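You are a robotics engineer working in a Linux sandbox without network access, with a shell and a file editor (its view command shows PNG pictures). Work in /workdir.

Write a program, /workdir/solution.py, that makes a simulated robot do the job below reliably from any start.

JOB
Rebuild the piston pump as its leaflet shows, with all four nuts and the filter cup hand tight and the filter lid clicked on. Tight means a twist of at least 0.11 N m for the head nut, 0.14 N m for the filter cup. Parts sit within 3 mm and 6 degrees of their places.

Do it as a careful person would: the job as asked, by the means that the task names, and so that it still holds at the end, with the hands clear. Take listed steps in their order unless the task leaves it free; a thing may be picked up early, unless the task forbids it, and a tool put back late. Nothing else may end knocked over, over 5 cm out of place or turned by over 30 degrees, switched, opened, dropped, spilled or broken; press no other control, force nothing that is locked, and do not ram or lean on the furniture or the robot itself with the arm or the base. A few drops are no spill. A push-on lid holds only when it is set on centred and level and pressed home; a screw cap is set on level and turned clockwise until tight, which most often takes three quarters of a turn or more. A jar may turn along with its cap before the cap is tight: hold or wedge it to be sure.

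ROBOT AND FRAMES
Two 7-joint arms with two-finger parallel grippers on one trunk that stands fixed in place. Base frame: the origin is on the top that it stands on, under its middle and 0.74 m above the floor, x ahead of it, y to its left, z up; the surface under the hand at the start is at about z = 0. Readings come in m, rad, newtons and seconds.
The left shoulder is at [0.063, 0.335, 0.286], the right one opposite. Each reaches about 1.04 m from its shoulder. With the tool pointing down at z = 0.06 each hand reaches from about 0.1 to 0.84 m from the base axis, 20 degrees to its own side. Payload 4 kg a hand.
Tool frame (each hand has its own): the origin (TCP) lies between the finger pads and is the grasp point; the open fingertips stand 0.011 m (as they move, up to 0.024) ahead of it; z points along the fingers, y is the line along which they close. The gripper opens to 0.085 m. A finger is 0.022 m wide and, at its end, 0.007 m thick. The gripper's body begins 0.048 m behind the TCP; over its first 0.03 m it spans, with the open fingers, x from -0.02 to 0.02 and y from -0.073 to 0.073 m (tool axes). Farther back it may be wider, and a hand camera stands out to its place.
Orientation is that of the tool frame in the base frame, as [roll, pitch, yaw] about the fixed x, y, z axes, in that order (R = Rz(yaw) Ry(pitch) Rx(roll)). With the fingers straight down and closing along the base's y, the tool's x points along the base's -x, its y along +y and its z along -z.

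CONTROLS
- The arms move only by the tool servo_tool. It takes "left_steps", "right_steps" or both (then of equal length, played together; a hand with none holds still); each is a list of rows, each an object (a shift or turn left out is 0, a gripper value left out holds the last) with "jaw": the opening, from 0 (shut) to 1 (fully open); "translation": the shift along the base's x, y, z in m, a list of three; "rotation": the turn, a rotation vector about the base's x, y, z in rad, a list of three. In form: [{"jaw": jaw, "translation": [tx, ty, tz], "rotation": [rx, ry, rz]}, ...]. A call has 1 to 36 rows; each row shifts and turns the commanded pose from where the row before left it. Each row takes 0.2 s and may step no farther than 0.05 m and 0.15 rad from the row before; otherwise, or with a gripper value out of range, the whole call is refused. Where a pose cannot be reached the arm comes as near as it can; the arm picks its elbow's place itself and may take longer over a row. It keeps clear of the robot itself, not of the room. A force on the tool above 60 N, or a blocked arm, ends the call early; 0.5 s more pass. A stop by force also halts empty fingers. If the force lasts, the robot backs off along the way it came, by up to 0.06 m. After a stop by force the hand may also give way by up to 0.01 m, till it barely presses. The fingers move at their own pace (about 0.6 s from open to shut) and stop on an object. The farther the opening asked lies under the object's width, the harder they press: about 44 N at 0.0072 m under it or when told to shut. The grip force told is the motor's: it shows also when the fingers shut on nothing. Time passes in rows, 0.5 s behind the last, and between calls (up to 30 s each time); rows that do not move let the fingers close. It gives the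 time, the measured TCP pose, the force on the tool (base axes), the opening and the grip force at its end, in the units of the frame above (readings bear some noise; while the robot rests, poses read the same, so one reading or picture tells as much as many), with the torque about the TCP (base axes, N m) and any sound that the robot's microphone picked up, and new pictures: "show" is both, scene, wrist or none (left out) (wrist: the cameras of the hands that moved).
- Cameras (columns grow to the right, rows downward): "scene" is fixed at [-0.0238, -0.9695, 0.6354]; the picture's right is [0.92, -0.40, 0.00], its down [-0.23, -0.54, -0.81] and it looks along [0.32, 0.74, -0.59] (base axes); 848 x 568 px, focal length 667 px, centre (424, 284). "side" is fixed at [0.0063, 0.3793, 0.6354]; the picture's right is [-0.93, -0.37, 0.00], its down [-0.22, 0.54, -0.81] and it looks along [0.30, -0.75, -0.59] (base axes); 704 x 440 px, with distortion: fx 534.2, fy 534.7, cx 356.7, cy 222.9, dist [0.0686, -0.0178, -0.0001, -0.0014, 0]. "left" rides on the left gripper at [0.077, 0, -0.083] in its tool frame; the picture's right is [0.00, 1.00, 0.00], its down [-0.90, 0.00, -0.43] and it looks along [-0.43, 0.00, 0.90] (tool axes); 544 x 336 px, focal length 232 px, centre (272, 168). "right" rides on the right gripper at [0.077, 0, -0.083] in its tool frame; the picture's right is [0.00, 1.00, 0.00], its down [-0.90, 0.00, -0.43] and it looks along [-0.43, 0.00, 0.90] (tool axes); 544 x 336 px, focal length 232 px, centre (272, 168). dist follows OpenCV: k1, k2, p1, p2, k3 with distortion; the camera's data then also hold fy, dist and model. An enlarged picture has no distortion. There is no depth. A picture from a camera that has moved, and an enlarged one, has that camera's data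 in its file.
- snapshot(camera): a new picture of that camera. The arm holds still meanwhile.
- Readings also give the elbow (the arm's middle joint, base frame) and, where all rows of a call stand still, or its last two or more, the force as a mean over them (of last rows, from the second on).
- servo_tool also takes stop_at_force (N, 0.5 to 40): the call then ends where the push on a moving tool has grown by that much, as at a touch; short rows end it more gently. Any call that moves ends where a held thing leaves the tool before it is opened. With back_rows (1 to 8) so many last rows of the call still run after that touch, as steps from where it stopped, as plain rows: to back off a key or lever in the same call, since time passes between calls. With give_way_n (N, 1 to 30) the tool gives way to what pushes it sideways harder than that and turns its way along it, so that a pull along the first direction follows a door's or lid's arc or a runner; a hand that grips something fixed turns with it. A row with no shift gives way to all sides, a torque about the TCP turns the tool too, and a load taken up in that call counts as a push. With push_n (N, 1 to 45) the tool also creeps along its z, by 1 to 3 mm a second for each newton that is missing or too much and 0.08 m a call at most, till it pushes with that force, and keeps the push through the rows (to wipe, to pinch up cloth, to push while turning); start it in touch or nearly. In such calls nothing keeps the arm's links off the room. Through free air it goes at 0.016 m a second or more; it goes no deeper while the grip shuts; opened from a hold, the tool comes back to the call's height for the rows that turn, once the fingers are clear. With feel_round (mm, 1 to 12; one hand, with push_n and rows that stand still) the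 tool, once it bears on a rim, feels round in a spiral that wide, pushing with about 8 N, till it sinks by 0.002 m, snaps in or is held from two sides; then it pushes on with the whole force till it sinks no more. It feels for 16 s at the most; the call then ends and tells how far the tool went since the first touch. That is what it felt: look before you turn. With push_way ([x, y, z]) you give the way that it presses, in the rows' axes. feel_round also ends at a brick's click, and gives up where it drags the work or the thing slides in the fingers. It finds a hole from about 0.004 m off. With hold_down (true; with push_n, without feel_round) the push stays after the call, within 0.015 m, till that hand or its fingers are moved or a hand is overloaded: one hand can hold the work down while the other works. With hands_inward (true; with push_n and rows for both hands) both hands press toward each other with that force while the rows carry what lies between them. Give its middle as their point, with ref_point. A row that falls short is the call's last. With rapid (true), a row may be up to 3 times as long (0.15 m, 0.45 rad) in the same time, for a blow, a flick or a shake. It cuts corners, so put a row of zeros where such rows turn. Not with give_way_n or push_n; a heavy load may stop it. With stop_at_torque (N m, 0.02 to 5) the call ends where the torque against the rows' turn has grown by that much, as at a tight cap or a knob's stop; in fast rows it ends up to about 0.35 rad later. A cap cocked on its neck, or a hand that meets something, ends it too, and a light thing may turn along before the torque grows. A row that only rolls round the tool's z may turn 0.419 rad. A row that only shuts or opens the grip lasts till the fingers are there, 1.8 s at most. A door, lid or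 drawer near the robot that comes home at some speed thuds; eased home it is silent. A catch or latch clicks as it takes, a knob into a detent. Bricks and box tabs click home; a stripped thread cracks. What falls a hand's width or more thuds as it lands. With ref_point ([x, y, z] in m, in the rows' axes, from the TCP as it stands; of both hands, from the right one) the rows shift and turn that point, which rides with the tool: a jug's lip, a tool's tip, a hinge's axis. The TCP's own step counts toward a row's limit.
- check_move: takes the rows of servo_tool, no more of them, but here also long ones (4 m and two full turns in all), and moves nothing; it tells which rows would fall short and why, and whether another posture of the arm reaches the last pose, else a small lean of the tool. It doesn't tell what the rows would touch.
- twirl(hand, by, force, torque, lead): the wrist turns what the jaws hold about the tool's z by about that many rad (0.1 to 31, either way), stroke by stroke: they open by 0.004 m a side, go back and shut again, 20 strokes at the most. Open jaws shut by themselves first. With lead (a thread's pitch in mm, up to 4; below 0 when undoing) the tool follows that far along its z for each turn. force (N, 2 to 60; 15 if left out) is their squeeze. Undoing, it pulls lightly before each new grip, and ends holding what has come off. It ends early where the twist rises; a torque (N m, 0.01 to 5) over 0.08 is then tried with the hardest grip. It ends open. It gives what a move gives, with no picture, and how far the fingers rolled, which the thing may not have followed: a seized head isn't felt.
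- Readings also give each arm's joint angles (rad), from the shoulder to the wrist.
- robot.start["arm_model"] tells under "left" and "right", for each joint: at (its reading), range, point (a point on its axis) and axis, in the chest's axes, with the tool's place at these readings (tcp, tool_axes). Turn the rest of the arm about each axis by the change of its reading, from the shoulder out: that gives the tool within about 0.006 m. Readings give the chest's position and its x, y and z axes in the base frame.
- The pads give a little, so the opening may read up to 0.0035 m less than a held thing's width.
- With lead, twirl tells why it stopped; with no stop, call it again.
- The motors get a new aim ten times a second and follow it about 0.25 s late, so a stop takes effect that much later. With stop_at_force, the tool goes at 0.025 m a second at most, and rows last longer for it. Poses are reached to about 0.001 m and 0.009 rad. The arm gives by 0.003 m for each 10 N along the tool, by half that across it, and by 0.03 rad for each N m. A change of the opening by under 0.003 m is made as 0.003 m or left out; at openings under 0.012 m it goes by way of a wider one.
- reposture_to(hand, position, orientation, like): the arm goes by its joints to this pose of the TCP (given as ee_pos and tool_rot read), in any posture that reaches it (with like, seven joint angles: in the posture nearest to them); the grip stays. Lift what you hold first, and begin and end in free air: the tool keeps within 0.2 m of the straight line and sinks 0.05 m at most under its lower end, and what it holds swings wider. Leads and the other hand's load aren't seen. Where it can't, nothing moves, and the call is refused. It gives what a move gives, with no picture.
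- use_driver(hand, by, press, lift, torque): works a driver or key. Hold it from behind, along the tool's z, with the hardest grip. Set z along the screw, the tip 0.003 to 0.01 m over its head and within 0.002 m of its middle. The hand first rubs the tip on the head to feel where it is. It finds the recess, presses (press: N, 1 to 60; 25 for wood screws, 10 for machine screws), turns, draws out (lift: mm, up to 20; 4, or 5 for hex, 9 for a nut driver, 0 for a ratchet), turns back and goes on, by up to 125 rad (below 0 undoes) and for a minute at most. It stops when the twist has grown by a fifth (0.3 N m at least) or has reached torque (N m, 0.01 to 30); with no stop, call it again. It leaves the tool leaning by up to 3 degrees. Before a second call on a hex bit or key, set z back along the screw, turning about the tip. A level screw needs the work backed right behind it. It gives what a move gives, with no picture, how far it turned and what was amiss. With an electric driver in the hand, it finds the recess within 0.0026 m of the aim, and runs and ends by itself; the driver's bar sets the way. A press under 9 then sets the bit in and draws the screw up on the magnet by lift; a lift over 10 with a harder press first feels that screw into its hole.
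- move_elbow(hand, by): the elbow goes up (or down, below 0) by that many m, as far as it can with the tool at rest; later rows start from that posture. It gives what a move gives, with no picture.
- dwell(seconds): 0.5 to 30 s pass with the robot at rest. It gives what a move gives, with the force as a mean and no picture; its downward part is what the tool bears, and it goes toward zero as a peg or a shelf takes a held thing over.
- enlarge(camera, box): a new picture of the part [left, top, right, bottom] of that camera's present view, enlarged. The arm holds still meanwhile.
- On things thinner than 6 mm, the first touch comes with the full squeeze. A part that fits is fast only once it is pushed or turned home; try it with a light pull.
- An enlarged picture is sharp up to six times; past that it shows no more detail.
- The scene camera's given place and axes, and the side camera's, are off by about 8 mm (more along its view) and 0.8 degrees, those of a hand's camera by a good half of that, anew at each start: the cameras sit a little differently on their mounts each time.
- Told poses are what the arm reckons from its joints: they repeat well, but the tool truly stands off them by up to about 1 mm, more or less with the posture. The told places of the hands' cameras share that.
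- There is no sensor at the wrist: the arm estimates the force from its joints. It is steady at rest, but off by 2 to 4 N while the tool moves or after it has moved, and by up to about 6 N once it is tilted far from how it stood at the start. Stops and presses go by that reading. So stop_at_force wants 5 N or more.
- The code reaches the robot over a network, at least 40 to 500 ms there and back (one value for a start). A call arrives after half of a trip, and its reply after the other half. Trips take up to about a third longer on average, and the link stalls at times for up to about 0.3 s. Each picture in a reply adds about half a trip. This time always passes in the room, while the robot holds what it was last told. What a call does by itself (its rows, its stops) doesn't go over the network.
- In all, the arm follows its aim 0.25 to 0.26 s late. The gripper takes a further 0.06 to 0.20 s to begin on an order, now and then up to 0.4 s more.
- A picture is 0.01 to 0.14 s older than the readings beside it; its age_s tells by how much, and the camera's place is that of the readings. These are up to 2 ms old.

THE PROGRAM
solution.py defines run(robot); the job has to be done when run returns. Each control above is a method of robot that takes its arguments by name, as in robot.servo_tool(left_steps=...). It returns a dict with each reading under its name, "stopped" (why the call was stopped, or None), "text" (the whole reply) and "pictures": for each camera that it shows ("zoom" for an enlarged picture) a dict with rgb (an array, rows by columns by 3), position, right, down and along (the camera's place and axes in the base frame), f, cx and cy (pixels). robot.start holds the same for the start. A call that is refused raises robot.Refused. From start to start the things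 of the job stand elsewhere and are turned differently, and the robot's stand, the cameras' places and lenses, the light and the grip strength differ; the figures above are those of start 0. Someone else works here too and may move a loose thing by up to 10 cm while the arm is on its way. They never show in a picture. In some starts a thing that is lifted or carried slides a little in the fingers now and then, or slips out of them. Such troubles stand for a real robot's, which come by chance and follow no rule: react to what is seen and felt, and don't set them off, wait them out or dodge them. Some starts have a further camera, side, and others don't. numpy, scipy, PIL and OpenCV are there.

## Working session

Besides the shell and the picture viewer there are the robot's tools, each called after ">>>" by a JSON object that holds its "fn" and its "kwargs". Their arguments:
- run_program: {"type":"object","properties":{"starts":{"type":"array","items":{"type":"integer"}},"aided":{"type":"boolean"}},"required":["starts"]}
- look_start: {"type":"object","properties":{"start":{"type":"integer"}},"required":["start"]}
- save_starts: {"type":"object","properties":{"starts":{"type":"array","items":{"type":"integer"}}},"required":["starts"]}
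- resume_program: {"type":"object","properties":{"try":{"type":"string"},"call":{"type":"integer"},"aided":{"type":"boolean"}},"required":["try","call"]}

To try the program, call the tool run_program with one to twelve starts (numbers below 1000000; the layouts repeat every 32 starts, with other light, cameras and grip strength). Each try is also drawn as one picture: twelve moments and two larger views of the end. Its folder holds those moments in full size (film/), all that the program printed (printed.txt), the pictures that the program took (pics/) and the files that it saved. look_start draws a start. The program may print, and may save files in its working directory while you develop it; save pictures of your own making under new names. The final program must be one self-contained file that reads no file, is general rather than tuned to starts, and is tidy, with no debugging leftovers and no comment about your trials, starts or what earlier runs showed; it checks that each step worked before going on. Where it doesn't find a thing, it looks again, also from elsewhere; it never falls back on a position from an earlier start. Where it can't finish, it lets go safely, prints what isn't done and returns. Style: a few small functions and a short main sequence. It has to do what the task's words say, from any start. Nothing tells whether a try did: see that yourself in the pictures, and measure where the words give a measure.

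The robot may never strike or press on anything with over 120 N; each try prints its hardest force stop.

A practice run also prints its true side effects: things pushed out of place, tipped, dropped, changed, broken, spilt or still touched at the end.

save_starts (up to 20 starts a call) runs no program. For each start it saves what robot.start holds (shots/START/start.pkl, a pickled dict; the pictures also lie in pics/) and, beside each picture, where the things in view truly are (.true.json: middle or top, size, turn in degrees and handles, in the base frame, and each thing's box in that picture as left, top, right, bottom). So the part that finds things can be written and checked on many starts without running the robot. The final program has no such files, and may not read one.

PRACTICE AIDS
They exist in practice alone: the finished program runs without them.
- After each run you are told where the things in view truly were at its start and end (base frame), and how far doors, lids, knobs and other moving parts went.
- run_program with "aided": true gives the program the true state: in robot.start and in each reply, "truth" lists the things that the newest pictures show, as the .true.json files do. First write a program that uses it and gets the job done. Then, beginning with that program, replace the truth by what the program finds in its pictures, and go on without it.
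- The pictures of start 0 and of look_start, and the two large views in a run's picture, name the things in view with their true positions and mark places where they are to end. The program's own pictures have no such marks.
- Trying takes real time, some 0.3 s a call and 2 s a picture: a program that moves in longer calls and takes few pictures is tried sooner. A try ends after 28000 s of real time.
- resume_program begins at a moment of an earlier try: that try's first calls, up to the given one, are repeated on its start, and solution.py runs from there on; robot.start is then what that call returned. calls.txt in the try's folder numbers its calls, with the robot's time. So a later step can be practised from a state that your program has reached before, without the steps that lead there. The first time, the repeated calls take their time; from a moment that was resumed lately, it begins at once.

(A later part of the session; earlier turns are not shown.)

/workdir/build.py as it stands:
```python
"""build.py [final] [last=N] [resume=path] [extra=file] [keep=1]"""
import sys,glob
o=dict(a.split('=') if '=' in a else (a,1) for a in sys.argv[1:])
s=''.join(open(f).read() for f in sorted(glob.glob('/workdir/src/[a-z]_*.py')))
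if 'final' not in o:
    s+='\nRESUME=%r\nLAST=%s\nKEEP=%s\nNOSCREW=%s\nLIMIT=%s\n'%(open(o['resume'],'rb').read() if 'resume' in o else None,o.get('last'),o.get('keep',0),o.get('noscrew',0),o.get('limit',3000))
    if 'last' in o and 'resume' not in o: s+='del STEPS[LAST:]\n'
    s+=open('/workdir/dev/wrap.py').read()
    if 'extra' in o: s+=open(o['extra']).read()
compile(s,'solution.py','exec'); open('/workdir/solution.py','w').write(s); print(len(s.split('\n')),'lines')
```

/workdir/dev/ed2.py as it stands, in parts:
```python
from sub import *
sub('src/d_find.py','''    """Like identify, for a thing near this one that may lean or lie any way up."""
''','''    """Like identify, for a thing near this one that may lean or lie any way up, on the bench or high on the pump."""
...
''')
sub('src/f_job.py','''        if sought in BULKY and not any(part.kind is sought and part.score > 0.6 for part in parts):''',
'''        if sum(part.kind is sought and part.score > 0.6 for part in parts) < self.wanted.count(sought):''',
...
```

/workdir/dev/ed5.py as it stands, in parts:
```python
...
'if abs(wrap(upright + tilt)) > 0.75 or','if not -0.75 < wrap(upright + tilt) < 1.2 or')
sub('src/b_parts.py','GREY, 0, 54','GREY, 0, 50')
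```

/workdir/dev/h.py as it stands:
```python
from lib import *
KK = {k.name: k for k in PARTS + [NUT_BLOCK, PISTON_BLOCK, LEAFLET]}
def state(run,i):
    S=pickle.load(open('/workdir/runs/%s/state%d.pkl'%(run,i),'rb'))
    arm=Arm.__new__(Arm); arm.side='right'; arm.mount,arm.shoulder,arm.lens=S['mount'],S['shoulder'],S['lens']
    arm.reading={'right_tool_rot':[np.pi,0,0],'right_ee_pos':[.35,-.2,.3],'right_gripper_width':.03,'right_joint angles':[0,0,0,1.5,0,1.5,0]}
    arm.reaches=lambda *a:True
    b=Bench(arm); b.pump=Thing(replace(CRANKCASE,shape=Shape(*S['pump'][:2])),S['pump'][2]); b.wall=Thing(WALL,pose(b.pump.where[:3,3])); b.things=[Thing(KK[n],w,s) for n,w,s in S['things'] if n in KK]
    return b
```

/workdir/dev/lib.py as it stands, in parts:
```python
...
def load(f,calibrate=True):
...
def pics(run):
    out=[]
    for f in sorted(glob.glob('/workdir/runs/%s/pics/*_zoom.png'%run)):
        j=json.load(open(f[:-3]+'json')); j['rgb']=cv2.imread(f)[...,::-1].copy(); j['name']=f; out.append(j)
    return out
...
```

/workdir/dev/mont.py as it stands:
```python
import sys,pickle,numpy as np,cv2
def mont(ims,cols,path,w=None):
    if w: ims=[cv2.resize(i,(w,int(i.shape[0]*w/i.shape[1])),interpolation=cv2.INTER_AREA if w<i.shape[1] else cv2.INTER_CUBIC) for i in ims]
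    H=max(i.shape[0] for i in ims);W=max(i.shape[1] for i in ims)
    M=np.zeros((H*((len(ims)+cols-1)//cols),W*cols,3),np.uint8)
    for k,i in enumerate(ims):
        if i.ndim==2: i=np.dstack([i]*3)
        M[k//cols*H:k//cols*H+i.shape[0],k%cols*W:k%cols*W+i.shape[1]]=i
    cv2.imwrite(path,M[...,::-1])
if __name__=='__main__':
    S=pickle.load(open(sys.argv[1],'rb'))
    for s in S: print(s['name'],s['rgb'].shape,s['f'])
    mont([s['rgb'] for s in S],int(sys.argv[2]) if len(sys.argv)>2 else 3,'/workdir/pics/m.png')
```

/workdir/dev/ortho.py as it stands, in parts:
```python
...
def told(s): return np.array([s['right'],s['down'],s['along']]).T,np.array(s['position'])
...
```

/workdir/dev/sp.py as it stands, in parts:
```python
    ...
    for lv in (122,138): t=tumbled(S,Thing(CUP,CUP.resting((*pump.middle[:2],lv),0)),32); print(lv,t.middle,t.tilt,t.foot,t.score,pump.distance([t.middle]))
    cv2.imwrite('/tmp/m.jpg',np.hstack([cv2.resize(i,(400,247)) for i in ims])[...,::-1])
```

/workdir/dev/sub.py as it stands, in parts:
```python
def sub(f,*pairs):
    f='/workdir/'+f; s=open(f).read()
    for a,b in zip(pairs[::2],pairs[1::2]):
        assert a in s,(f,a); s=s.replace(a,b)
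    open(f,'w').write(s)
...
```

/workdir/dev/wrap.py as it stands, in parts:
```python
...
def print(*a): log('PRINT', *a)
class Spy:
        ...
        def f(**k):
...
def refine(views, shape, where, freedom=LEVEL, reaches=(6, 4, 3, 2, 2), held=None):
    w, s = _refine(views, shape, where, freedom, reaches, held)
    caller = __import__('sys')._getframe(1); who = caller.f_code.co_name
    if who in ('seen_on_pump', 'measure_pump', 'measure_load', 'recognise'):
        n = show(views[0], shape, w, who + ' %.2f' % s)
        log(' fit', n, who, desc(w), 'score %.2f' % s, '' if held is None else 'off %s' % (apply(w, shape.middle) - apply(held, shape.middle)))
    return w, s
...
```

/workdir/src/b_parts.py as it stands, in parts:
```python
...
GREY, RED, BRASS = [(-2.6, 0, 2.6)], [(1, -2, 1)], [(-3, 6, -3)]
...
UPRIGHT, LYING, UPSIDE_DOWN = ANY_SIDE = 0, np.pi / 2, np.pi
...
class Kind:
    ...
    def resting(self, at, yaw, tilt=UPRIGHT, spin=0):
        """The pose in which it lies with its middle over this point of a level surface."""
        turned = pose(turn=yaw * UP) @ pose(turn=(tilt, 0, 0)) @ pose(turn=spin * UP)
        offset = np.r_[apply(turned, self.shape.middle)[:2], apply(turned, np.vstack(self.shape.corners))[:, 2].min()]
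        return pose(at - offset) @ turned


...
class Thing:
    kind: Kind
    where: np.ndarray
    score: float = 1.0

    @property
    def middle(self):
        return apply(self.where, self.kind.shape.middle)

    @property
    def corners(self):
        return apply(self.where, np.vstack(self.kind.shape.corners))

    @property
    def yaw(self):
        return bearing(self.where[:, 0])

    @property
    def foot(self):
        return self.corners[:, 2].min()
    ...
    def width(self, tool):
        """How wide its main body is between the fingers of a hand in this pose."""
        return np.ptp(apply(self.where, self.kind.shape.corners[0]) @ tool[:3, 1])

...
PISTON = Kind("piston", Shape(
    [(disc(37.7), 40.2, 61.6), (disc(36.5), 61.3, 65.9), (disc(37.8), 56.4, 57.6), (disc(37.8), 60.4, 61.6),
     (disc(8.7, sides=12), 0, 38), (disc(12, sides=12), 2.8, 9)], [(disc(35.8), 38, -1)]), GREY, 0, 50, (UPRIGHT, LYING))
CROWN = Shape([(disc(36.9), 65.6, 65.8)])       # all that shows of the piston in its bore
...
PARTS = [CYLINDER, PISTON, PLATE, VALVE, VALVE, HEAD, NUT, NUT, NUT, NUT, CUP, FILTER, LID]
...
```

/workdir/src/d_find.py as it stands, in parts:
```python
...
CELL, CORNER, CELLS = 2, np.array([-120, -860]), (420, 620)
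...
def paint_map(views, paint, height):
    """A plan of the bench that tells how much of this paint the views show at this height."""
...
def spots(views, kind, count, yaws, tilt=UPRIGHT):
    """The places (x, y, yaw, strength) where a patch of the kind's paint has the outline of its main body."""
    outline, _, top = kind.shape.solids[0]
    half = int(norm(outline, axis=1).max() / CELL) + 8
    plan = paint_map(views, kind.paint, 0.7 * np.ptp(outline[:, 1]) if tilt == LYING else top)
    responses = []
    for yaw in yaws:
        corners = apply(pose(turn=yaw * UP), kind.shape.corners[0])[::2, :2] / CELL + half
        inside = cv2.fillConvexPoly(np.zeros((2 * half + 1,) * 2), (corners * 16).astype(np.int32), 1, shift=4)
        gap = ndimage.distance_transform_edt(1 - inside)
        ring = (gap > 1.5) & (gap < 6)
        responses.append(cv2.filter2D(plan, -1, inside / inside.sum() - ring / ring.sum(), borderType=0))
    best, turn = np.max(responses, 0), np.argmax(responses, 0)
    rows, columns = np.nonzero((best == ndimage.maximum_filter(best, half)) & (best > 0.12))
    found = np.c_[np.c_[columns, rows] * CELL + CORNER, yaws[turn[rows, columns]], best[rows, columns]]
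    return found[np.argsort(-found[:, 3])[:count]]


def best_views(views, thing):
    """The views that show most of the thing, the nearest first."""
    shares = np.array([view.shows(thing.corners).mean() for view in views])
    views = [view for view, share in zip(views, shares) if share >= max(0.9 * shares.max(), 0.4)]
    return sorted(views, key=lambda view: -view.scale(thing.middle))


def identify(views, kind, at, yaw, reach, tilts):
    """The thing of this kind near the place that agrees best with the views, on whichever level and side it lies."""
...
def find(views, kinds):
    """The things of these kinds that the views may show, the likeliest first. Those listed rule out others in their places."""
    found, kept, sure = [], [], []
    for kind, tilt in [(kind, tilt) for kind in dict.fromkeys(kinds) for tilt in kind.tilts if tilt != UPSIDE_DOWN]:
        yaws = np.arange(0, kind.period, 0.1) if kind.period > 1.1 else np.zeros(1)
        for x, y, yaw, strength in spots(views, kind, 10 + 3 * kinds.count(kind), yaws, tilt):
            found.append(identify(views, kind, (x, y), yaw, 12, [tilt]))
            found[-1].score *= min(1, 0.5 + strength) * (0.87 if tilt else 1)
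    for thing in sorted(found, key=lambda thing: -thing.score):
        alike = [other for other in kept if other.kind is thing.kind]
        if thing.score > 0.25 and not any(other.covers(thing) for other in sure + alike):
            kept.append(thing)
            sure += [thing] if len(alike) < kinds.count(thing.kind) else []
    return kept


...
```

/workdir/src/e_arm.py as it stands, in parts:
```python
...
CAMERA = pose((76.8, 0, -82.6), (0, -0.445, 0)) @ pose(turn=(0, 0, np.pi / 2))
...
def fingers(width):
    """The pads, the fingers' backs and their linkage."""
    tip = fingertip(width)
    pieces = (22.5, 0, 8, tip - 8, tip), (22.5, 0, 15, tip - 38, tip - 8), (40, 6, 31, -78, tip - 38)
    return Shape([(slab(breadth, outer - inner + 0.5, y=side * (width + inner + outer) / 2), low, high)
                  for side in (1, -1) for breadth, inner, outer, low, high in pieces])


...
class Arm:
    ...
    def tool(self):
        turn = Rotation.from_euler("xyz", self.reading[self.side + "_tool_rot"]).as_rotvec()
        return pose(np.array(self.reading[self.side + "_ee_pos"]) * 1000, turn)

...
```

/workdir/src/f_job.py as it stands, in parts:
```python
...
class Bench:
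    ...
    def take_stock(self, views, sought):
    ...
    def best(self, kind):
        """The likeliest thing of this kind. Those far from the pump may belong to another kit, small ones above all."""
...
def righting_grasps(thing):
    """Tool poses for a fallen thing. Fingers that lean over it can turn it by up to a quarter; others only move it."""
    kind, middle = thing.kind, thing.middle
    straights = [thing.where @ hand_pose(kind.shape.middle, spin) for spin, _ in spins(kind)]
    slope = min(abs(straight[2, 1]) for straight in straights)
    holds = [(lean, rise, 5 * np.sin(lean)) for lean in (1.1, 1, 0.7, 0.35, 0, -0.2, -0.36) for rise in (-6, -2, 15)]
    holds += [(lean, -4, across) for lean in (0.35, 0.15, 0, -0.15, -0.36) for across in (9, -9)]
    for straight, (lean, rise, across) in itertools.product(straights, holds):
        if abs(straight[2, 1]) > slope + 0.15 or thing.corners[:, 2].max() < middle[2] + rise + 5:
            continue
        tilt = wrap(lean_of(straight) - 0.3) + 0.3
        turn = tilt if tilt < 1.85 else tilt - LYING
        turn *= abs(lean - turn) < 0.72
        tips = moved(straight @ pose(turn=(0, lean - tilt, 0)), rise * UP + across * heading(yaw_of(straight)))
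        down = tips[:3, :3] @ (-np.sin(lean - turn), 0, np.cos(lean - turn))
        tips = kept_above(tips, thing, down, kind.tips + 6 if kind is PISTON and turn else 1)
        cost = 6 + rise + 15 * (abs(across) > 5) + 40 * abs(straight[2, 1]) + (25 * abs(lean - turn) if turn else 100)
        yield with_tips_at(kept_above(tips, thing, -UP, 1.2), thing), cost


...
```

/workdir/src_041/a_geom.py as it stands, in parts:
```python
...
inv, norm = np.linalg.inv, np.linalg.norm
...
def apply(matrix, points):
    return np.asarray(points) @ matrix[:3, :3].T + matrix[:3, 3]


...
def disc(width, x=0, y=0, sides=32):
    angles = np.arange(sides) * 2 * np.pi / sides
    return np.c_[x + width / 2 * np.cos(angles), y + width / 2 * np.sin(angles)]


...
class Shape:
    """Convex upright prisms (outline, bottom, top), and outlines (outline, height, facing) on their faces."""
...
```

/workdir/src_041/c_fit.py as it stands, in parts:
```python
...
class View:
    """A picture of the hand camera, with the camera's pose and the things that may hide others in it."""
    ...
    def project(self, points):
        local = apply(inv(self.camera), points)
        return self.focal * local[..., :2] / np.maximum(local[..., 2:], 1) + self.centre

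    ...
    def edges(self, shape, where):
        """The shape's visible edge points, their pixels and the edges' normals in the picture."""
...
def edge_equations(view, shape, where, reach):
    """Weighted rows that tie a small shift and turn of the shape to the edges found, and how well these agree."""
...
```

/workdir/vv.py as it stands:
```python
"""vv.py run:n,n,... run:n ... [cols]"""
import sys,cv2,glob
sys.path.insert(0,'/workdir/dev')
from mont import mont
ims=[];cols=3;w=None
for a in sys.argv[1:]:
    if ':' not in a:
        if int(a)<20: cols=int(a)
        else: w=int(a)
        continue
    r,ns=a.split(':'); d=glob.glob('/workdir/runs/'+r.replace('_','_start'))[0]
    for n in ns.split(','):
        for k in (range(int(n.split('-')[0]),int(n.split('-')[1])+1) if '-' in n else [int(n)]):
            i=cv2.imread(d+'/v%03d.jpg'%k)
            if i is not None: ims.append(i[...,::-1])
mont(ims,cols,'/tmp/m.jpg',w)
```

View /workdir/runs/044_start179/film.png

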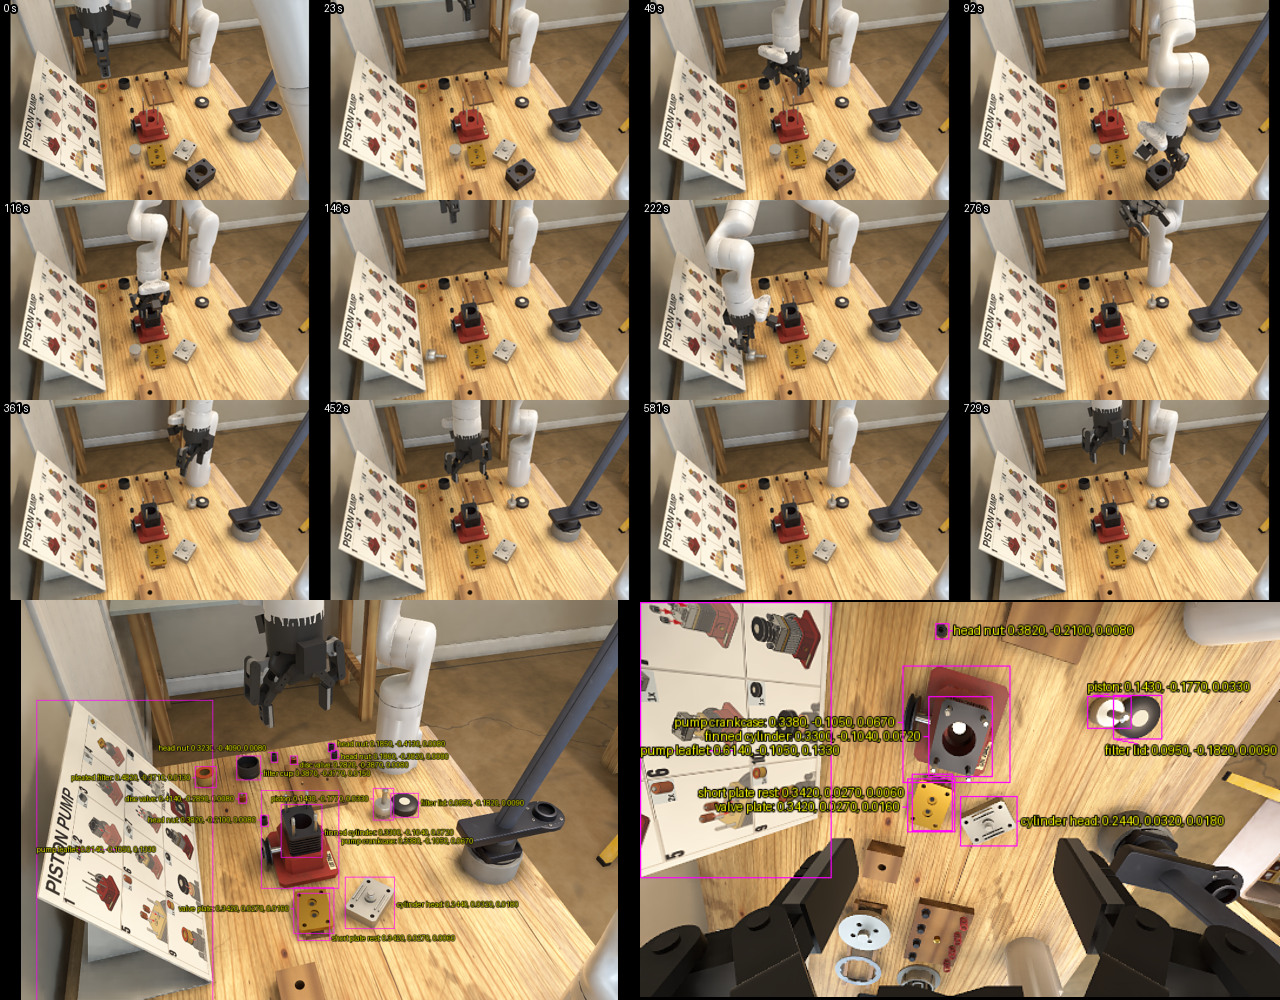

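```bash
cd /workdir; cat > /tmp/e2.py <<'EOF'
import sys; sys.path.insert(0,'dev')
from sub import *
sub('src/b_parts.py',
"GREY, 0, 50, (UPRIGHT, LYING))", "GREY, 0, 50, ANY_SIDE)",
"""    @property
    def yaw(self):""", """    @property
    def body(self):
        \"\"\"The corners of its main body.\"\"\"
        return apply(self.where, self.kind.shape.corners[0])

    @property
    def yaw(self):""",
"""np.ptp(apply(self.where, self.kind.shape.corners[0]) @ tool[:3, 1])""", """np.ptp(self.body @ tool[:3, 1])""")
sub('src/d_find.py',
"""    outline, _, top = kind.shape.solids[0]
    half = int(norm(outline, axis=1).max() / CELL) + 8
    plan = paint_map(views, kind.paint, 0.7 * np.ptp(outline[:, 1]) if tilt == LYING else top)
""",
"""    half = int(norm(kind.shape.solids[0][0], axis=1).max() / CELL) + 8
    top = Thing(kind, kind.resting((0, 0, 0), 0, tilt)).body[:, 2].max()
    plan = paint_map(views, kind.paint, 0.7 * top if tilt == LYING else top)
""",
"""    for kind, tilt in [(kind, tilt) for kind in dict.fromkeys(kinds) for tilt in kind.tilts if tilt != UPSIDE_DOWN]:
""",
"""    sides = [(kind, tilt) for kind in dict.fromkeys(kinds) for tilt in kind.tilts]
    for kind, tilt in [(kind, tilt) for kind, tilt in sides if tilt != UPSIDE_DOWN or kind is PISTON]:
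""")
sub('src/f_job.py',
"thing.corners[:, 2].max() < middle[2] + rise + 5", "thing.body[:, 2].max() < middle[2] + rise + 5",
"kind.tips + 6 if kind is PISTON and turn else 1", "kind.tips + 6 if kind is PISTON and turn == tilt else 1")
EOF
python /tmp/e2.py; cat dev/lib.py; ls dev; ls runs/04[14]*/survey1.pkl | wc -l
```

```text
import sys,glob,pickle,time
sys.path.insert(0,'/workdir/dev')
from mont import mont
for f in sorted(glob.glob('/workdir/src/[a-z]_*.py')): exec(compile(open(f).read(),f,'exec'))
np.set_printoptions(suppress=True,precision=2,linewidth=200)
RUNS=sorted(glob.glob('/workdir/runs/022_*/shots.pkl'))+sorted(glob.glob('/workdir/runs/*/survey.pkl'))
def load(f,calibrate=True):
    D=pickle.load(open(f,'rb')); S=D['shots']; T={}
    for s in S:
        for t in s.get('truth',[]):
            if 'centre' in t: T[(t['name'],round(t['centre'][0],2),round(t['centre'][1],2))]=t
    T=list(T.values()); V=[View(s,np.eye(4)) for s in S]
    t=[t for t in T if t['name']=='pump crankcase'][0]
    pump=pose((t['centre'][0]*1e3-8,t['centre'][1]*1e3,0),(0,0,-np.pi/2))
    if not calibrate: return V,T,pump
    mount,p,sc=fit_mount([v for v in V if v.shows(pump[None,:3,3])[0]],CRANKCASE.shape,pump)
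    for v in V: v.camera=v.told@mount
    return V,T,p,mount,sc,pump
def true_pose(t): return pose(np.r_[t['centre'][:2],t['foot_top_z'][0]]*1e3,(0,0,np.radians(t['yaw'])))
KINDS={k.name:k for k in PARTS}
import json,os
def pics(run):
    out=[]
    for f in sorted(glob.glob('/workdir/runs/%s/pics/*_zoom.png'%run)):
        j=json.load(open(f[:-3]+'json')); j['rgb']=cv2.imread(f)[...,::-1].copy(); j['name']=f; out.append(j)
    return out
import re
def fits(run,stepname,whos):
    """(view, pose) of the first fit after each move"""
    P=pics(run); E=[int(l.split()[0]) for l in open('/workdir/runs/%s/calls.txt'%run) if 'enlarge' in l]; assert len(E)==len(P),(len(E),len(P))
    out=[];step='';n=0;w=85;k=0;lastwho=None
    for l in open('/workdir/runs/%s/log.txt'%run):
        if l.startswith('STEP'): step=' '.join(l.split()[2:-4])
        if l.startswith(' mount'):
            a=[float(x) for x in re.findall(r'-?\d+\.?\d*',l)[:6]]; mount=pose(a[:3],np.array(a[3:])*1e-3)
        m=re.match(r'  #(\d+) .* w ([\d.]+) ',l)
        if m: n=int(m[1]); w=float(m[2]); k=-1; lastwho=None
        m=re.match(r' fit \d+ (\w+) \[(.*?)\] yaw (\S+) tilt \[(.*?)\] score ([\d.]+)',l)
        if not m: continue
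        new=m[1]!=lastwho; k+= new and m[1]!='seen_on_pump'; lastwho=m[1]
        if new and step==stepname and m[1] in whos:
            v=View(P[[i for i,e in enumerate(E) if e>n][k]],mount); v.tool=v.told@inv(CAMERA); v.screens.append(Thing(Kind('f',fingers(w),GREY),v.tool))
            t=np.radians([float(x) for x in m[4].split()])
            if norm(t)<0.3: out.append((v,pose([float(x) for x in m[2].split()],(-t[1],t[0],0))@pose(turn=np.radians(float(m[3]))*UP),float(m[5]),m[1]))
    return out
a.py
bl.py
c1.py
c125.py
c14.py
c2.py
c3.py
cov.py
d1.py
d2.py
d3.py
dr.py
e1.py
e2.py
e3.py
e4.py
ed1.py
ed2.py
ed3.py
ed4.py
ed5.py
ed6.py
f1.py
f2.py
fg.py
fg2.py
fg3.py
fg4.py
fg5.py
fg6.py
g1.py
g2.py
h.py
lf.py
lib.py
mont.py
near.py
nw.py
o2.py
ortho.py
p1.py
p2.py
p3.py
p4.py
p5.py
pu.py
res.py
rr.py
s1.py
s2.py
sc.py
sc2.py
shapefit.py
sl.py
sp.py
sp2.py
state15.py
sub.py
t1.py
t1main.py
t2main.py
t3main.py
t4main.py
v85.py
wrap.py
x1.py
x2.py
x_drop.py
x_flip.py
x_reach.py
xlib.py
24
```

```bash
cd /workdir; cat > dev/ps.py <<'EOF'
from h import *
def stock(run,n,i):
    b=state(run,i); D=pickle.load(open('/workdir/runs/%s/survey%d.pkl'%(run,n),'rb'))
    V=[View(s,D['mount']) for s in D['shots']]
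    if n==1: V=V[:-1]
    for v in V: v.screens.append(Thing(Kind('f',fingers(85),GREY),v.told@inv(CAMERA)))
    b.wanted=PARTS[i:]; b.take_stock(V,None); return b
for a in sys.argv[1:]:
    run,n,i=a.split(':'); t0=time.time(); b=stock(run,int(n),int(i))
    print(a,'%.0fs'%(time.time()-t0),*['%.2f@%.0f,%.0f,%.0f(%.1f)'%(t.score,*t.middle,t.tilt) for t in b.things if t.kind is PISTON and t.score>0.28],flush=True)
EOF
cd dev; python ps.py 044_start179:{2,3,4,5}:1 > /tmp/a.txt & python ps.py 044_start179:{6,7}:1 044_start174:1:0 044_start175:1:0 > /tmp/b.txt; wait; cat /tmp/a.txt /tmp/b.txt
```

```text
044_start179:2:1 39s 0.40@486,-7,19(1.6) 0.35@655,148,30(1.6)
044_start179:3:1 43s 0.44@383,-117,50(0.0) 0.38@143,-177,16(3.1) 0.29@-63,-442,30(1.6)
044_start179:4:1 36s 0.39@144,-177,16(3.1) 0.29@638,-464,50(0.0)
044_start179:5:1 38s 0.39@143,-176,16(3.1)
044_start179:6:1 40s 0.40@144,-177,16(3.1) 0.29@-46,-444,30(1.6)
044_start179:7:1 37s 0.40@143,-177,16(3.1) 0.30@639,-464,50(0.0)
044_start174:1:0 39s 0.86@227,227,50(0.0) 0.33@-6,-214,62(0.0)
044_start175:1:0 40s 0.81@219,118,50(0.0) 0.37@640,-466,62(0.0) 0.32@704,149,62(0.0)
```

```bash
cd /workdir/dev; cat > /tmp/t.py <<'EOF'
import sys; sys.path.insert(0,'/workdir/dev'); sys.argv=sys.argv[:1]
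from ps import *
run='044_start179'; D=pickle.load(open('/workdir/runs/%s/survey4.pkl'%run,'rb')); V=[View(s,D['mount']) for s in D['shots']]
t=identify(V,PISTON,(143,-177),0,5,[np.pi]); print(t.score,t.middle)
ims=[]
for v in best_views(V,t)[:4]:
    p=v.project(t.middle+(0,0,15)).astype(int); im=v.rgb.astype(np.uint8)
    x0,y0=max(p[0]-70,0),max(p[1]-70,0); c=np.zeros((140,140,3),np.uint8); cc=im[y0:y0+140,x0:x0+140]; c[:cc.shape[0],:cc.shape[1]]=cc
    c=cv2.resize(c,None,fx=2.2,fy=2.2,interpolation=cv2.INTER_CUBIC); d=c.copy()
    for q in v.edges(PISTON.shape,t.where)[1]: cv2.circle(d,tuple((((q-(x0,y0))+.5)*2.2).astype(int).tolist()),1,(0,255,0),-1)
    ims.append(np.vstack([c,d])); print(edge_equations(v,PISTON.shape,t.where,2)[3])
cv2.imwrite('/tmp/m.jpg',np.hstack(ims)[...,::-1])
EOF
python /tmp/t.py
```

```text
0.4546240181259203 [ 143.62 -176.66   15.6 ]
0.45958889945025555
0.48406440640377657
0.5506073765352139
```

View /tmp/m.jpg

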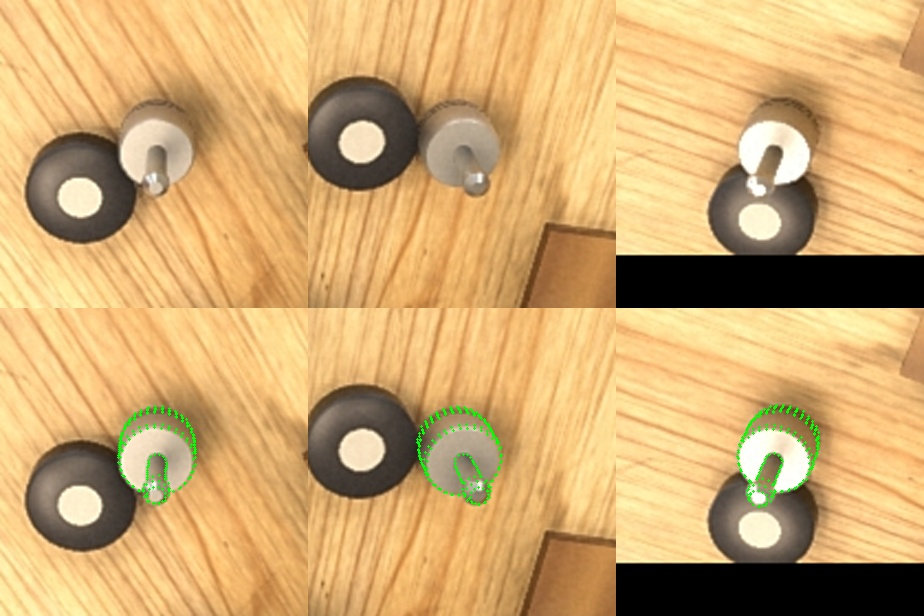

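```bash
cd /workdir; sed -n 130,135p runs/044_start179/calls.txt | cut -c1-120; python build.py resume=runs/044_start179/state1.pkl last=3 limit=3000
```

```text
130 269.6 s servo_tool
131 269.9 s check_move
132 271.3 s servo_tool
133 273.2 s servo_tool
134 274.6 s servo_tool
135 275.5 s servo_tool
1494 lines
```

>>> {"fn": "resume_program", "kwargs": {"try": "044_start179", "call": 134}}

```text
start 179: the program ran to its end; ended at 891 s after 243 calls; force stops 0; side effects: none; picture: runs/045_start179/film.png
truly, at the start (base frame, m): finned cylinder middle [0.231, 0.135, 0.022], turned 21.0 degrees; piston middle [0.41, 0.021, 0.033], turned -88.0 degrees; valve plate middle [0.342, 0.027, 0.016], turned -95.0 degrees; disc valve middle [0.414, -0.289, 0.008], turned 140.0 degrees; disc valve middle [0.282, -0.387, 0.008], turned -99.0 degrees; cylinder head middle [0.244, 0.032, 0.018], turned 43.0 degrees; pleated filter middle [0.482, -0.371, 0.013], turned -21.0 degrees; head nut middle [0.382, -0.21, 0.008], turned -140.0 degrees; head nut middle [0.323, -0.409, 0.008], turned 41.0 degrees; head nut middle [0.186, -0.382, 0.008], turned -76.0 degrees; head nut middle [0.185, -0.413, 0.008], turned 15.0 degrees; filter cup middle [0.387, -0.377, 0.015], turned -135.0 degrees; filter lid middle [0.095, -0.182, 0.009], turned 53.0 degrees; pump leaflet middle [0.614, -0.105, 0.133], turned -90.0 degrees; pegged nut block middle [0.255, -0.295, 0.009], turned -90.0 degrees; pump crankcase middle [0.338, -0.105, 0.067], turned -90.0 degrees
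truly, at the end (base frame, m): finned cylinder middle [0.33, -0.104, 0.072], turned 90.0 degrees; piston middle [0.143, -0.177, 0.033], turned 115.0 degrees; valve plate middle [0.342, 0.027, 0.016], turned -95.0 degrees; disc valve middle [0.414, -0.289, 0.008], turned 140.0 degrees; cylinder head middle [0.244, 0.032, 0.018], turned 43.0 degrees; pleated filter middle [0.482, -0.371, 0.013], turned -21.0 degrees; head nut middle [0.382, -0.21, 0.008], turned -140.0 degrees; head nut middle [0.323, -0.409, 0.008], turned 41.0 degrees; head nut middle [0.186, -0.382, 0.008], turned -76.0 degrees; head nut middle [0.185, -0.413, 0.008], turned 15.0 degrees; filter cup middle [0.387, -0.377, 0.015], turned -135.0 degrees; filter lid middle [0.095, -0.182, 0.009], turned 53.0 degrees; pegged nut block middle [0.255, -0.295, 0.009], turned -90.0 degrees; pump crankcase middle [0.338, -0.105, 0.067], turned -90.0 degrees; short plate rest middle [0.342, 0.027, 0.006], turned -95.0 degrees; piston block middle [0.395, 0.157, 0.016], turned -90.0 degrees
truly, parts that move: light switch rocker turns from -7 (shut) to 7 (open) degrees: 7 at the start, 7 to 7 on the way, 7 at the end
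```

```bash
cd /workdir; grep -v "mount\|found [a-oq-z]\|found pl" runs/045_start179/log.txt | grep -v "servo\|check" | cut -c1-200 | head -60; grep -c check runs/045_start179/log.txt; grep check runs/045_start179/log.txt | head -5 | cut -c1-350
```

```text
  #1 275.8 dwell 0 {'seconds': 0.5} [ 188.1 -109.9  385. ] F [-0.4, 1.2, 3.4] Mz -0.32 w 85.1 0.1 |q [-1.29 -0.05 -1.2   2.09 -0.8   1.75  2.35] el 0.7059 |
STEP 1 piston call 1 real 217
  #4 284.1 repos 0 {'hand': 'right', 'position': [0.1881, -0.1099, 0.385], 'orientation': [3.139, -0.99, 2.098], 'like': [np.float64(-0.014726295099391964), 0.1, 0, 1.5, 0, 1.6, np.float64(2.110558767
 fit hover piston [352.65  -1.56  30.4 ] yaw 103.1 tilt [55.8  12.99] moved [ -9.24 -11.64 -19.9 ] score 0.08 SIDE 1 ['0.08', '0.08', '0.07']
 fit 1 recognise [352.08  -1.31  32.21] yaw 103.3 tilt [55.75 13.21] score 0.10 
PRINT Trouble: the piston is not where it was seen.
SURVEY
  #34 334.7 repos 0 {'hand': 'right', 'position': [0.0023, -0.6136, 0.3699], 'orientation': [3.138, 0.002, -1.773], 'like': [np.float64(-1.7711775984354912), 0.1, 0, 1.5, 0, 1.6, np.float64(-0.0018152
  #37 346.0 repos 0 {'hand': 'right', 'position': [0.3302, -0.1042, 0.2512], 'orientation': [3.136, -0.002, 2.698], 'like': [np.float64(0.6943424859795944), 0.1, 0, 1.5, 0, 1.6, np.float64(2.003646328
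 fit  tumbled piston [ 330.61 -104.01  101.43] tilt 3.11 foot 85.2 score 0.28
 found piston 0.41@143,-177,16(3.1)
 found piston block 0.52@396,157,16
 fit hover piston [ 144.56 -177.42   65.9 ] yaw 1.8 tilt [ 0. -0.] moved [ 1.2  -0.88  0.  ] score 0.34 SIDE 2 ['0.17', '0.15', '0.34']
 fit 2 recognise [ 144.38 -177.41   65.06] yaw 1.4 tilt [ 0. -0.] score 0.37 
PRINT Trouble: the piston is not where it was seen.
SURVEY
 fit  tumbled piston [ 330.95 -104.36  100.74] tilt 3.09 foot 84.3 score 0.30
 found piston 0.40@143,-177,16(3.1)
 found piston block 0.49@395,157,16
 fit hover piston [ 143.43 -177.4    65.9 ] yaw 1.7 tilt [ 0. -0.] moved [-0.06 -0.83  0.  ] score 0.32 SIDE 2 ['0.18', '0.15', '0.32']
 fit 3 recognise [ 143.31 -177.39   65.15] yaw 1.6 tilt [ 0. -0.] score 0.34 
PRINT Trouble: the piston is not where it was seen.
SURVEY
  #92 506.4 repos 0 {'hand': 'right', 'position': [0.1578, -0.1792, 0.4004], 'orientation': [3.14, -0.997, 2.915], 'like': [np.float64(0.2564389153877418), 0.1, 0, 1.5, 0, 1.6, np.float64(2.6572235000
 fit  tumbled piston [ 330.72 -104.21  100.64] tilt 3.10 foot 84.3 score 0.26
 found piston
 found piston block 0.61@396,157,16
 fit hover piston [ 378.23 -114.46   11.5 ] yaw 90.3 tilt [0. 0.] moved [-1.55 -8.1  42.9 ] score 0.24 SIDE 0 ['0.24', '0.21', '0.16']
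 fit 4 recognise [ 378.77 -114.64   12.22] yaw 90.7 tilt [0. 0.] score 0.23 
PRINT Trouble: the piston is not where it was seen.
SURVEY
 fit  tumbled piston [ 330.69 -103.89  100.79] tilt 3.08 foot 84.2 score 0.27
 found piston
 found piston block 0.48@396,157,16
 fit hover piston [ 144.61 -177.49   65.9 ] yaw 3.0 tilt [ 0. -0.] moved [ 1.24 -0.86  0.  ] score 0.32 SIDE 2 ['0.15', '0.16', '0.32']
 fit 5 recognise [ 144.41 -177.48   64.87] yaw 3.2 tilt [ 0. -0.] score 0.37 
PRINT Trouble: the piston is not where it was seen.
SURVEY
 fit  tumbled piston [ 330.96 -104.35  101.42] tilt 3.09 foot 84.9 score 0.29
 found piston
 found piston block 0.47@395,157,16
 fit hover piston [ 143.62 -177.39   65.9 ] yaw 0.5 tilt [ 0. -0.] moved [ 0.23 -0.88  0.  ] score 0.31 SIDE 2 ['0.13', '0.17', '0.31']
 fit 6 recognise [ 143.46 -177.34   65.02] yaw 0.7 tilt [ 0. -0.] score 0.33 
PRINT Trouble: the piston is not where it was seen.
SURVEY
  #207 795.7 repos 0 {'hand': 'right', 'position': [0.1573, -0.1796, 0.3999], 'orientation': [-3.135, -1.002, 2.887], 'like': [np.float64(0.24120059205359182), 0.1, 0, 1.5, 0, 1.6, np.float64(2.651354
 fit  tumbled piston [ 330.81 -104.12  101.09] tilt 3.11 foot 84.9 score 0.26
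 found piston
 found piston block 0.64@396,157,16
 fit hover piston [ 143.44 -177.51   65.9 ] yaw 0.4 tilt [ 0. -0.] moved [-0.15 -0.83  0.  ] score 0.30 SIDE 2 ['0.15', '0.16', '0.30']
 fit 7 recognise [ 143.3  -177.46   65.08] yaw -2.0 tilt [-0. -0.] score 0.33 
PRINT Trouble: the piston is not where it was seen.
CRASH Traceback (most recent call last):
  File "solution.py", line 1491, in run
    for step in STEPS[S['step']:LAST]: persevere(bench, step)
                                       ~~~~~~~~~^^^^^^^^^^^^^
  File "solution.py", line 1477, in persevere
    try: return _persevere(bench, step)
                ~~~~~~~~~~^^^^^^^^^^^^^
  File "solution.py", line 1372, in persevere
0
```

```bash
cd /workdir; python vv.py 045_179:2-3 2 600
```

```text
(no output)
```

View /tmp/m.jpg

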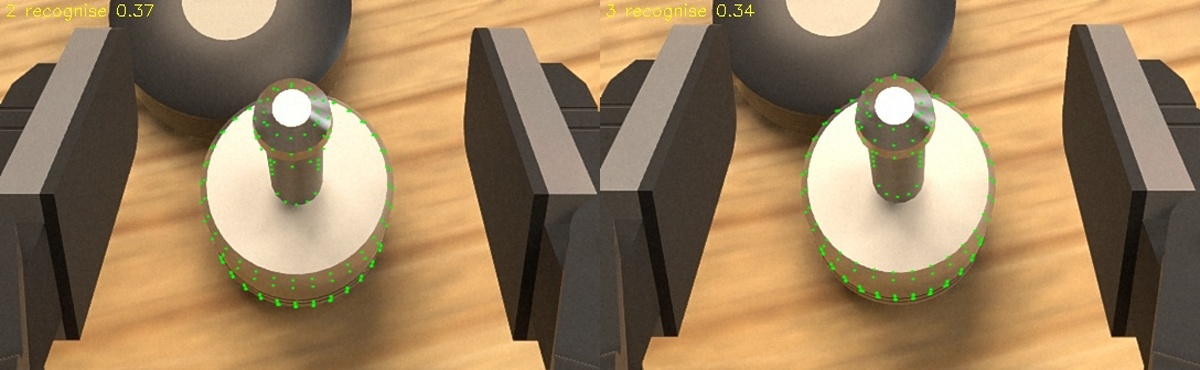

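```bash
cd /workdir/dev; cat shapefit.py | head -40; cat > /tmp/t.py <<'EOF'
import sys; sys.path.insert(0,'/workdir/dev')
from lib import *
def getfits(run,step):
    P=pics(run); E=[int(l.split()[0]) for l in open('/workdir/runs/%s/calls.txt'%run) if 'enlarge' in l]
    print(run,len(P),len(E))
for r in ('044_start179','045_start179'): getfits(r,1)
EOF
python /tmp/t.py; ls ../runs/045_start179/pics | head -5;  head -3 ../runs/045_start179/calls.txt; grep -B3 "fit . recognise" ../runs/045_start179/log.txt | grep "#" | cut -c1-120
```

```text
import pickle,sys
sys.path.insert(0,'dev')
from mont import mont
exec(open('src/a_geom.py').read()+open('src/c_fit.py').read())
np.set_printoptions(suppress=True,precision=2,linewidth=200)
ST=[(a*30,b*19) for a in (1,-1) for b in (1,-1)]
def holes(z,d=7): return [(disc(d,*s,16),z,1) for s in ST]
DEF={
'pump crankcase':(dict(L=132,W=108,c=8,h=12,l=96,w=76,cc=11,H=50,hole=30,top=132.5,sd=6,tip=4.2),lambda L,W,c,h,l,w,cc,H,hole,top,sd,tip:Shape([(slab(L,W,c),0,h),(slab(l,w,cc),h,H)]+[(disc(sd,*s,16),H,top) for s in ST]+[(disc(tip,*s,16),top,134) for s in ST],[(disc(hole),H,1)])),
'finned cylinder':(dict(H=44,bore=38.6,d=7,sx=30,sy=19),lambda H,bore,d,sx,sy:Shape([(slab(78,56,4),0,H)],[(disc(bore),H,1)]+[(disc(d,a*sx,b*sy,16),H,1) for a in (1,-1) for b in (1,-1)])),
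'piston':(dict(D=38,z0=40,z1=65,top=36,rod=9),lambda D,z0,z1,top,rod:Shape([(disc(D),z0,z1),(disc(top),z1,66),(disc(rod),10,z0)])),
'valve plate':(dict(H=8,px=11.3,pd=16,dd=7.5,dz=4.5),lambda H,px,pd,dd,dz:Shape([(slab(78,56,4),0,H)],holes(H)+[(disc(pd,a*px),H,1) for a in (1,-1)])),
'disc valve':(dict(D=15,z0=0.8,z1=13.6,top=13,z2=14.6,b=6,H=16.5),lambda D,z0,z1,top,z2,b,H:Shape([(disc(D),z0,z1),(disc(top),z1,z2),(disc(b,sides=12),z2,H)])),
'cylinder head':(dict(H=18,L=36,fw=2.2,f1=17.5,f2=24.5,fh=22,bd=20,bh=26,sd=12,sh=34,td=10,th=35),lambda H,L,fw,f1,f2,fh,bd,bh,sd,sh,td,th:Shape([(slab(78,56,4),0,H),(disc(bd),H,bh),(disc(sd),bh,sh),(disc(td),sh,th)]+[(slab(L,fw,y=y),H,fh) for y in (f1,f2,-f1,-f2)],holes(H))),
'pleated filter':(dict(D=42,d=41,t=1.5,hole=23,H=26),lambda D,d,t,hole,H:Shape([(disc(D),0,t),(disc(d),t,H-t),(disc(D),H-t,H)],[(disc(hole),H,1)])),
'head nut':(dict(D=15,t=1.5,A=15,H=16,hole=6.3),lambda D,t,A,H,hole:Shape([(disc(D),0,t),(disc(A,sides=6),t,H)],[(disc(hole,sides=16),H,1)])),
'filter cup':(dict(D=50,H=30,d=44),lambda D,H,d:Shape([(disc(D),0,H)],[(disc(d),H,1)])),
'filter lid':(dict(D=57,h=13,d=22,H=18),lambda D,h,d,H:Shape([(disc(D),0,h),(disc(d),H-0.2,H)])),
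}
def overlay(v,shape,where):
    im=v.rgb.astype(np.uint8).copy()
    for p in v.edges(shape,where)[1]: cv2.circle(im,tuple((p*16).round().astype(int).tolist()),14,(0,255,0),-1,cv2.LINE_AA,4)
    return im
def calibrate(views,shape,where,mount,fixz=True):
    for reach in (12,8,6,4,3,2,2,2):
        R=[];B=[]
        for v in views:
            v.camera=v.told@mount
            p,s,sh,a=edge_equations(v,shape,where,reach)
            lp,ls=apply(inv(v.camera),p),s@v.camera[:3,:3]
            R.append(np.c_[np.c_[s,np.cross(p-where[:3,3],s)/100]*FLAT,-ls,-np.cross(lp,ls)/100]);B.append(sh)
        R=np.vstack(R);B=np.concatenate(B);st=np.linalg.solve(R.T@R+0.5*np.eye(12),R.T@B)
        where=moved(where,st[:3],st[3:6]/100);mount=mount@pose(st[6:9],st[9:]/100)
    for v in views: v.camera=v.told@mount
    return where,mount
def shapefit(views,name,where,par,fixed=(),n=10):
    fn=DEF[name][1]; keys=[k for k in par if k not in fixed]; par=dict(par); off=np.zeros((len(views),3))
    for reach in (8,6,5,4,3,3,2,2,2,2)[-n:]:
        sh0=fn(**par); D=[(fn(**{**par,k:par[k]+1e-4}).edges[:,:3]-sh0.edges[:,:3])/1e-4 for k in keys]
        R=[];B=[]
044_start179 116 116
045_start179 91 135
170_zoom.json
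170_zoom.png
174_zoom.json
174_zoom.png
176_zoom.json
1 4.7 s servo_tool
2 6.0 s servo_tool
3 7.1 s servo_tool
  #5 289.4 servo 23  [411.   21.9 161.9] F [-1.6, -0.2, 3.1] Mz 0.03 w 50.4 0.1 |q [ 1.04  0.6   0.41  1.55 -0.27  1.05 
  #6 291.3 servo 1 {'stop_at_force': 14} [410.4  20.9 132.1] F [-1.0, 0.8, 5.3] Mz 0.25 w 50.4 0.0 |q [ 1.04  0.64  0.41
  #48 395.1 servo 4  [ 157.6 -180.8  160.9] F [1.5, 0.0, 4.7] Mz 0.06 w 50.4 0.0 |q [-0.12  0.71 -0.5   2.13 -0.24  1.22
  #49 398.9 servo 2 {'stop_at_force': 14} [ 157.7 -179.3   82.5] F [0.3, 2.4, 6.5] Mz 0.32 w 50.4 0.0 |q [-0.07  0.92 -0
  #86 494.0 servo 4  [ 157.8 -180.9  163.4] F [0.0, -0.4, 4.5] Mz -0.05 w 50.4 0.0 |q [-0.39  0.9  -0.96  2.12  0.    1.
  #87 497.9 servo 2 {'stop_at_force': 14} [ 157.2 -179.6   82.1] F [-2.5, 1.9, 7.5] Mz 0.13 w 50.4 0.0 |q [-0.31  1.09 -
  #125 590.5 servo 10  [ 379.2 -106.3  162. ] F [-1.3, -0.3, 5.6] Mz 0.25 w 50.4 0.1 |q [ 0.44  0.39 -0.22  1.9   0.12  
  #126 593.8 servo 2 {'stop_at_force': 14} [ 380.2 -105.9   95.3] F [-0.1, 2.2, 4.3] Mz 0.27 w 50.4 0.0 |q [ 0.47  0.51 
  #163 687.0 servo 4  [ 158.2 -179.9  163. ] F [0.1, 0.9, 6.7] Mz 0.18 w 50.4 0.2 |q [-0.1   0.71 -0.49  2.13 -0.24  1.2
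  #164 690.9 servo 2 {'stop_at_force': 14} [ 157.1 -180.2   82.5] F [-0.6, 2.9, 7.9] Mz 0.34 w 50.4 0.0 |q [-0.06  0.93 
  #201 783.5 servo 2  [ 157.5 -180.5  162.7] F [0.0, 0.0, 5.6] Mz -0.01 w 50.4 0.0 |q [-0.39  0.89 -0.93  2.13 -0.01  1.
  #202 787.3 servo 2 {'stop_at_force': 14} [ 157.4 -179.8   82.4] F [-0.8, 1.4, 6.4] Mz 0.11 w 50.4 0.0 |q [-0.31  1.09 
  #241 886.4 servo 3  [ 157.7 -181.1  163.3] F [0.4, 1.2, 4.9] Mz 0.07 w 50.4 0.2 |q [-0.3   0.82 -0.8   2.12 -0.09  1.1
  #242 890.4 servo 2 {'stop_at_force': 14} [ 158.5 -179.6   82.2] F [-1.9, 1.2, 5.8] Mz 0.14 w 50.4 0.0 |q [-0.22  1.02 
```

```bash
cd /workdir/dev; cat > pf.py <<'EOF'
from h import *
mount=state('044_start179',1).arm.mount
sets=[]
for run in ('045_start179','044_start179'):
    for j in pics(run):
        v=View(j,mount); v.tool=v.told@inv(CAMERA)
        if v.tool[2,3]<100:
            v.screens.append(Thing(Kind('f',fingers(50.4),GREY),v.tool))
            for at,tilt in (((143.6,-177.4),np.pi),((486,-7),np.pi/2),((173,-84),np.pi/2)):
                if norm(v.tool[:2,3]-at)<40 and v.tool[2,3]>75:
                    t=identify([v],PISTON,at,0,10,[tilt]); sets.append((v,t.where)); print(run,j['name'][-12:],tilt,'%.2f'%t.score)
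def shape(D=37.7,z0=40.2,u=35.8,zu=38,rod=8.7,k=12,k0=2.8,k1=9,tip=6):
    return Shape([(disc(D), z0, 61.6), (disc(36.5), 61.3, 65.9), (disc(37.8), 56.4, 57.6), (disc(37.8), 60.4, 61.6),
     (disc(rod, sides=12), k1, zu), (disc(k, sides=12), k0, k1),(disc(tip,sides=12),0,k0)], [(disc(u), zu, -1)])
P=dict(z0=40.2,u=35.8,zu=38,rod=10,k=13,k0=3.5,k1=9,tip=6)
def sc(P): s=shape(**P); return np.array([refine([v],s,w)[1] for v,w in sets])
print(np.array([refine([v],PISTON.shape,w)[1] for v,w in sets])); best=sc(P); print(best)
for step in (1,0.5,0.3):
    for k in P:
        for d in (step,-step):
            while True:
                Q={**P,k:P[k]+d}; s=sc(Q)
                if s.mean()>best.mean()+0.001: P,best=Q,s
                else: break
    print(P,best)
ims=[]
for v,w in sets[:1]+sets[-2:]:
    s=shape(**P); w=refine([v],s,w)[0]; im=v.rgb.astype(np.uint8).copy()
    for p in v.edges(s,w)[1]: cv2.circle(im,tuple((p*16).round().astype(int).tolist()),14,(0,255,0),-1,cv2.LINE_AA,4)
    ims.append(im)
cv2.imwrite('/tmp/m.jpg',np.hstack(ims)[...,::-1])
EOF
python pf.py
```

```text
045_start179 217_zoom.png 3.141592653589793 0.30
045_start179 258_zoom.png 3.141592653589793 0.33
045_start179 340_zoom.png 3.141592653589793 0.30
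045_start179 380_zoom.png 3.141592653589793 0.32
045_start179 422_zoom.png 3.141592653589793 0.30
044_start179 124_zoom.png 1.5707963267948966 0.49
044_start179 132_zoom.png 1.5707963267948966 0.16
044_start179 150_zoom.png 1.5707963267948966 0.48
[0.34 0.35 0.34 0.34 0.33 0.52 0.16 0.51]
[0.46 0.47 0.45 0.46 0.47 0.55 0.17 0.5 ]
{'z0': 39.2, 'u': 34.8, 'zu': 38, 'rod': 10, 'k': 13, 'k0': 3.5, 'k1': 7, 'tip': 6} [0.52 0.52 0.51 0.53 0.52 0.58 0.16 0.53]
{'z0': 39.7, 'u': 35.3, 'zu': 38.5, 'rod': 10, 'k': 13, 'k0': 3.5, 'k1': 7.5, 'tip': 6.5} [0.57 0.59 0.57 0.57 0.58 0.54 0.17 0.51]
{'z0': 39.7, 'u': 35.3, 'zu': 38.5, 'rod': 10, 'k': 13, 'k0': 3.5, 'k1': 7.5, 'tip': 6.2} [0.58 0.59 0.56 0.58 0.59 0.53 0.17 0.51]
```

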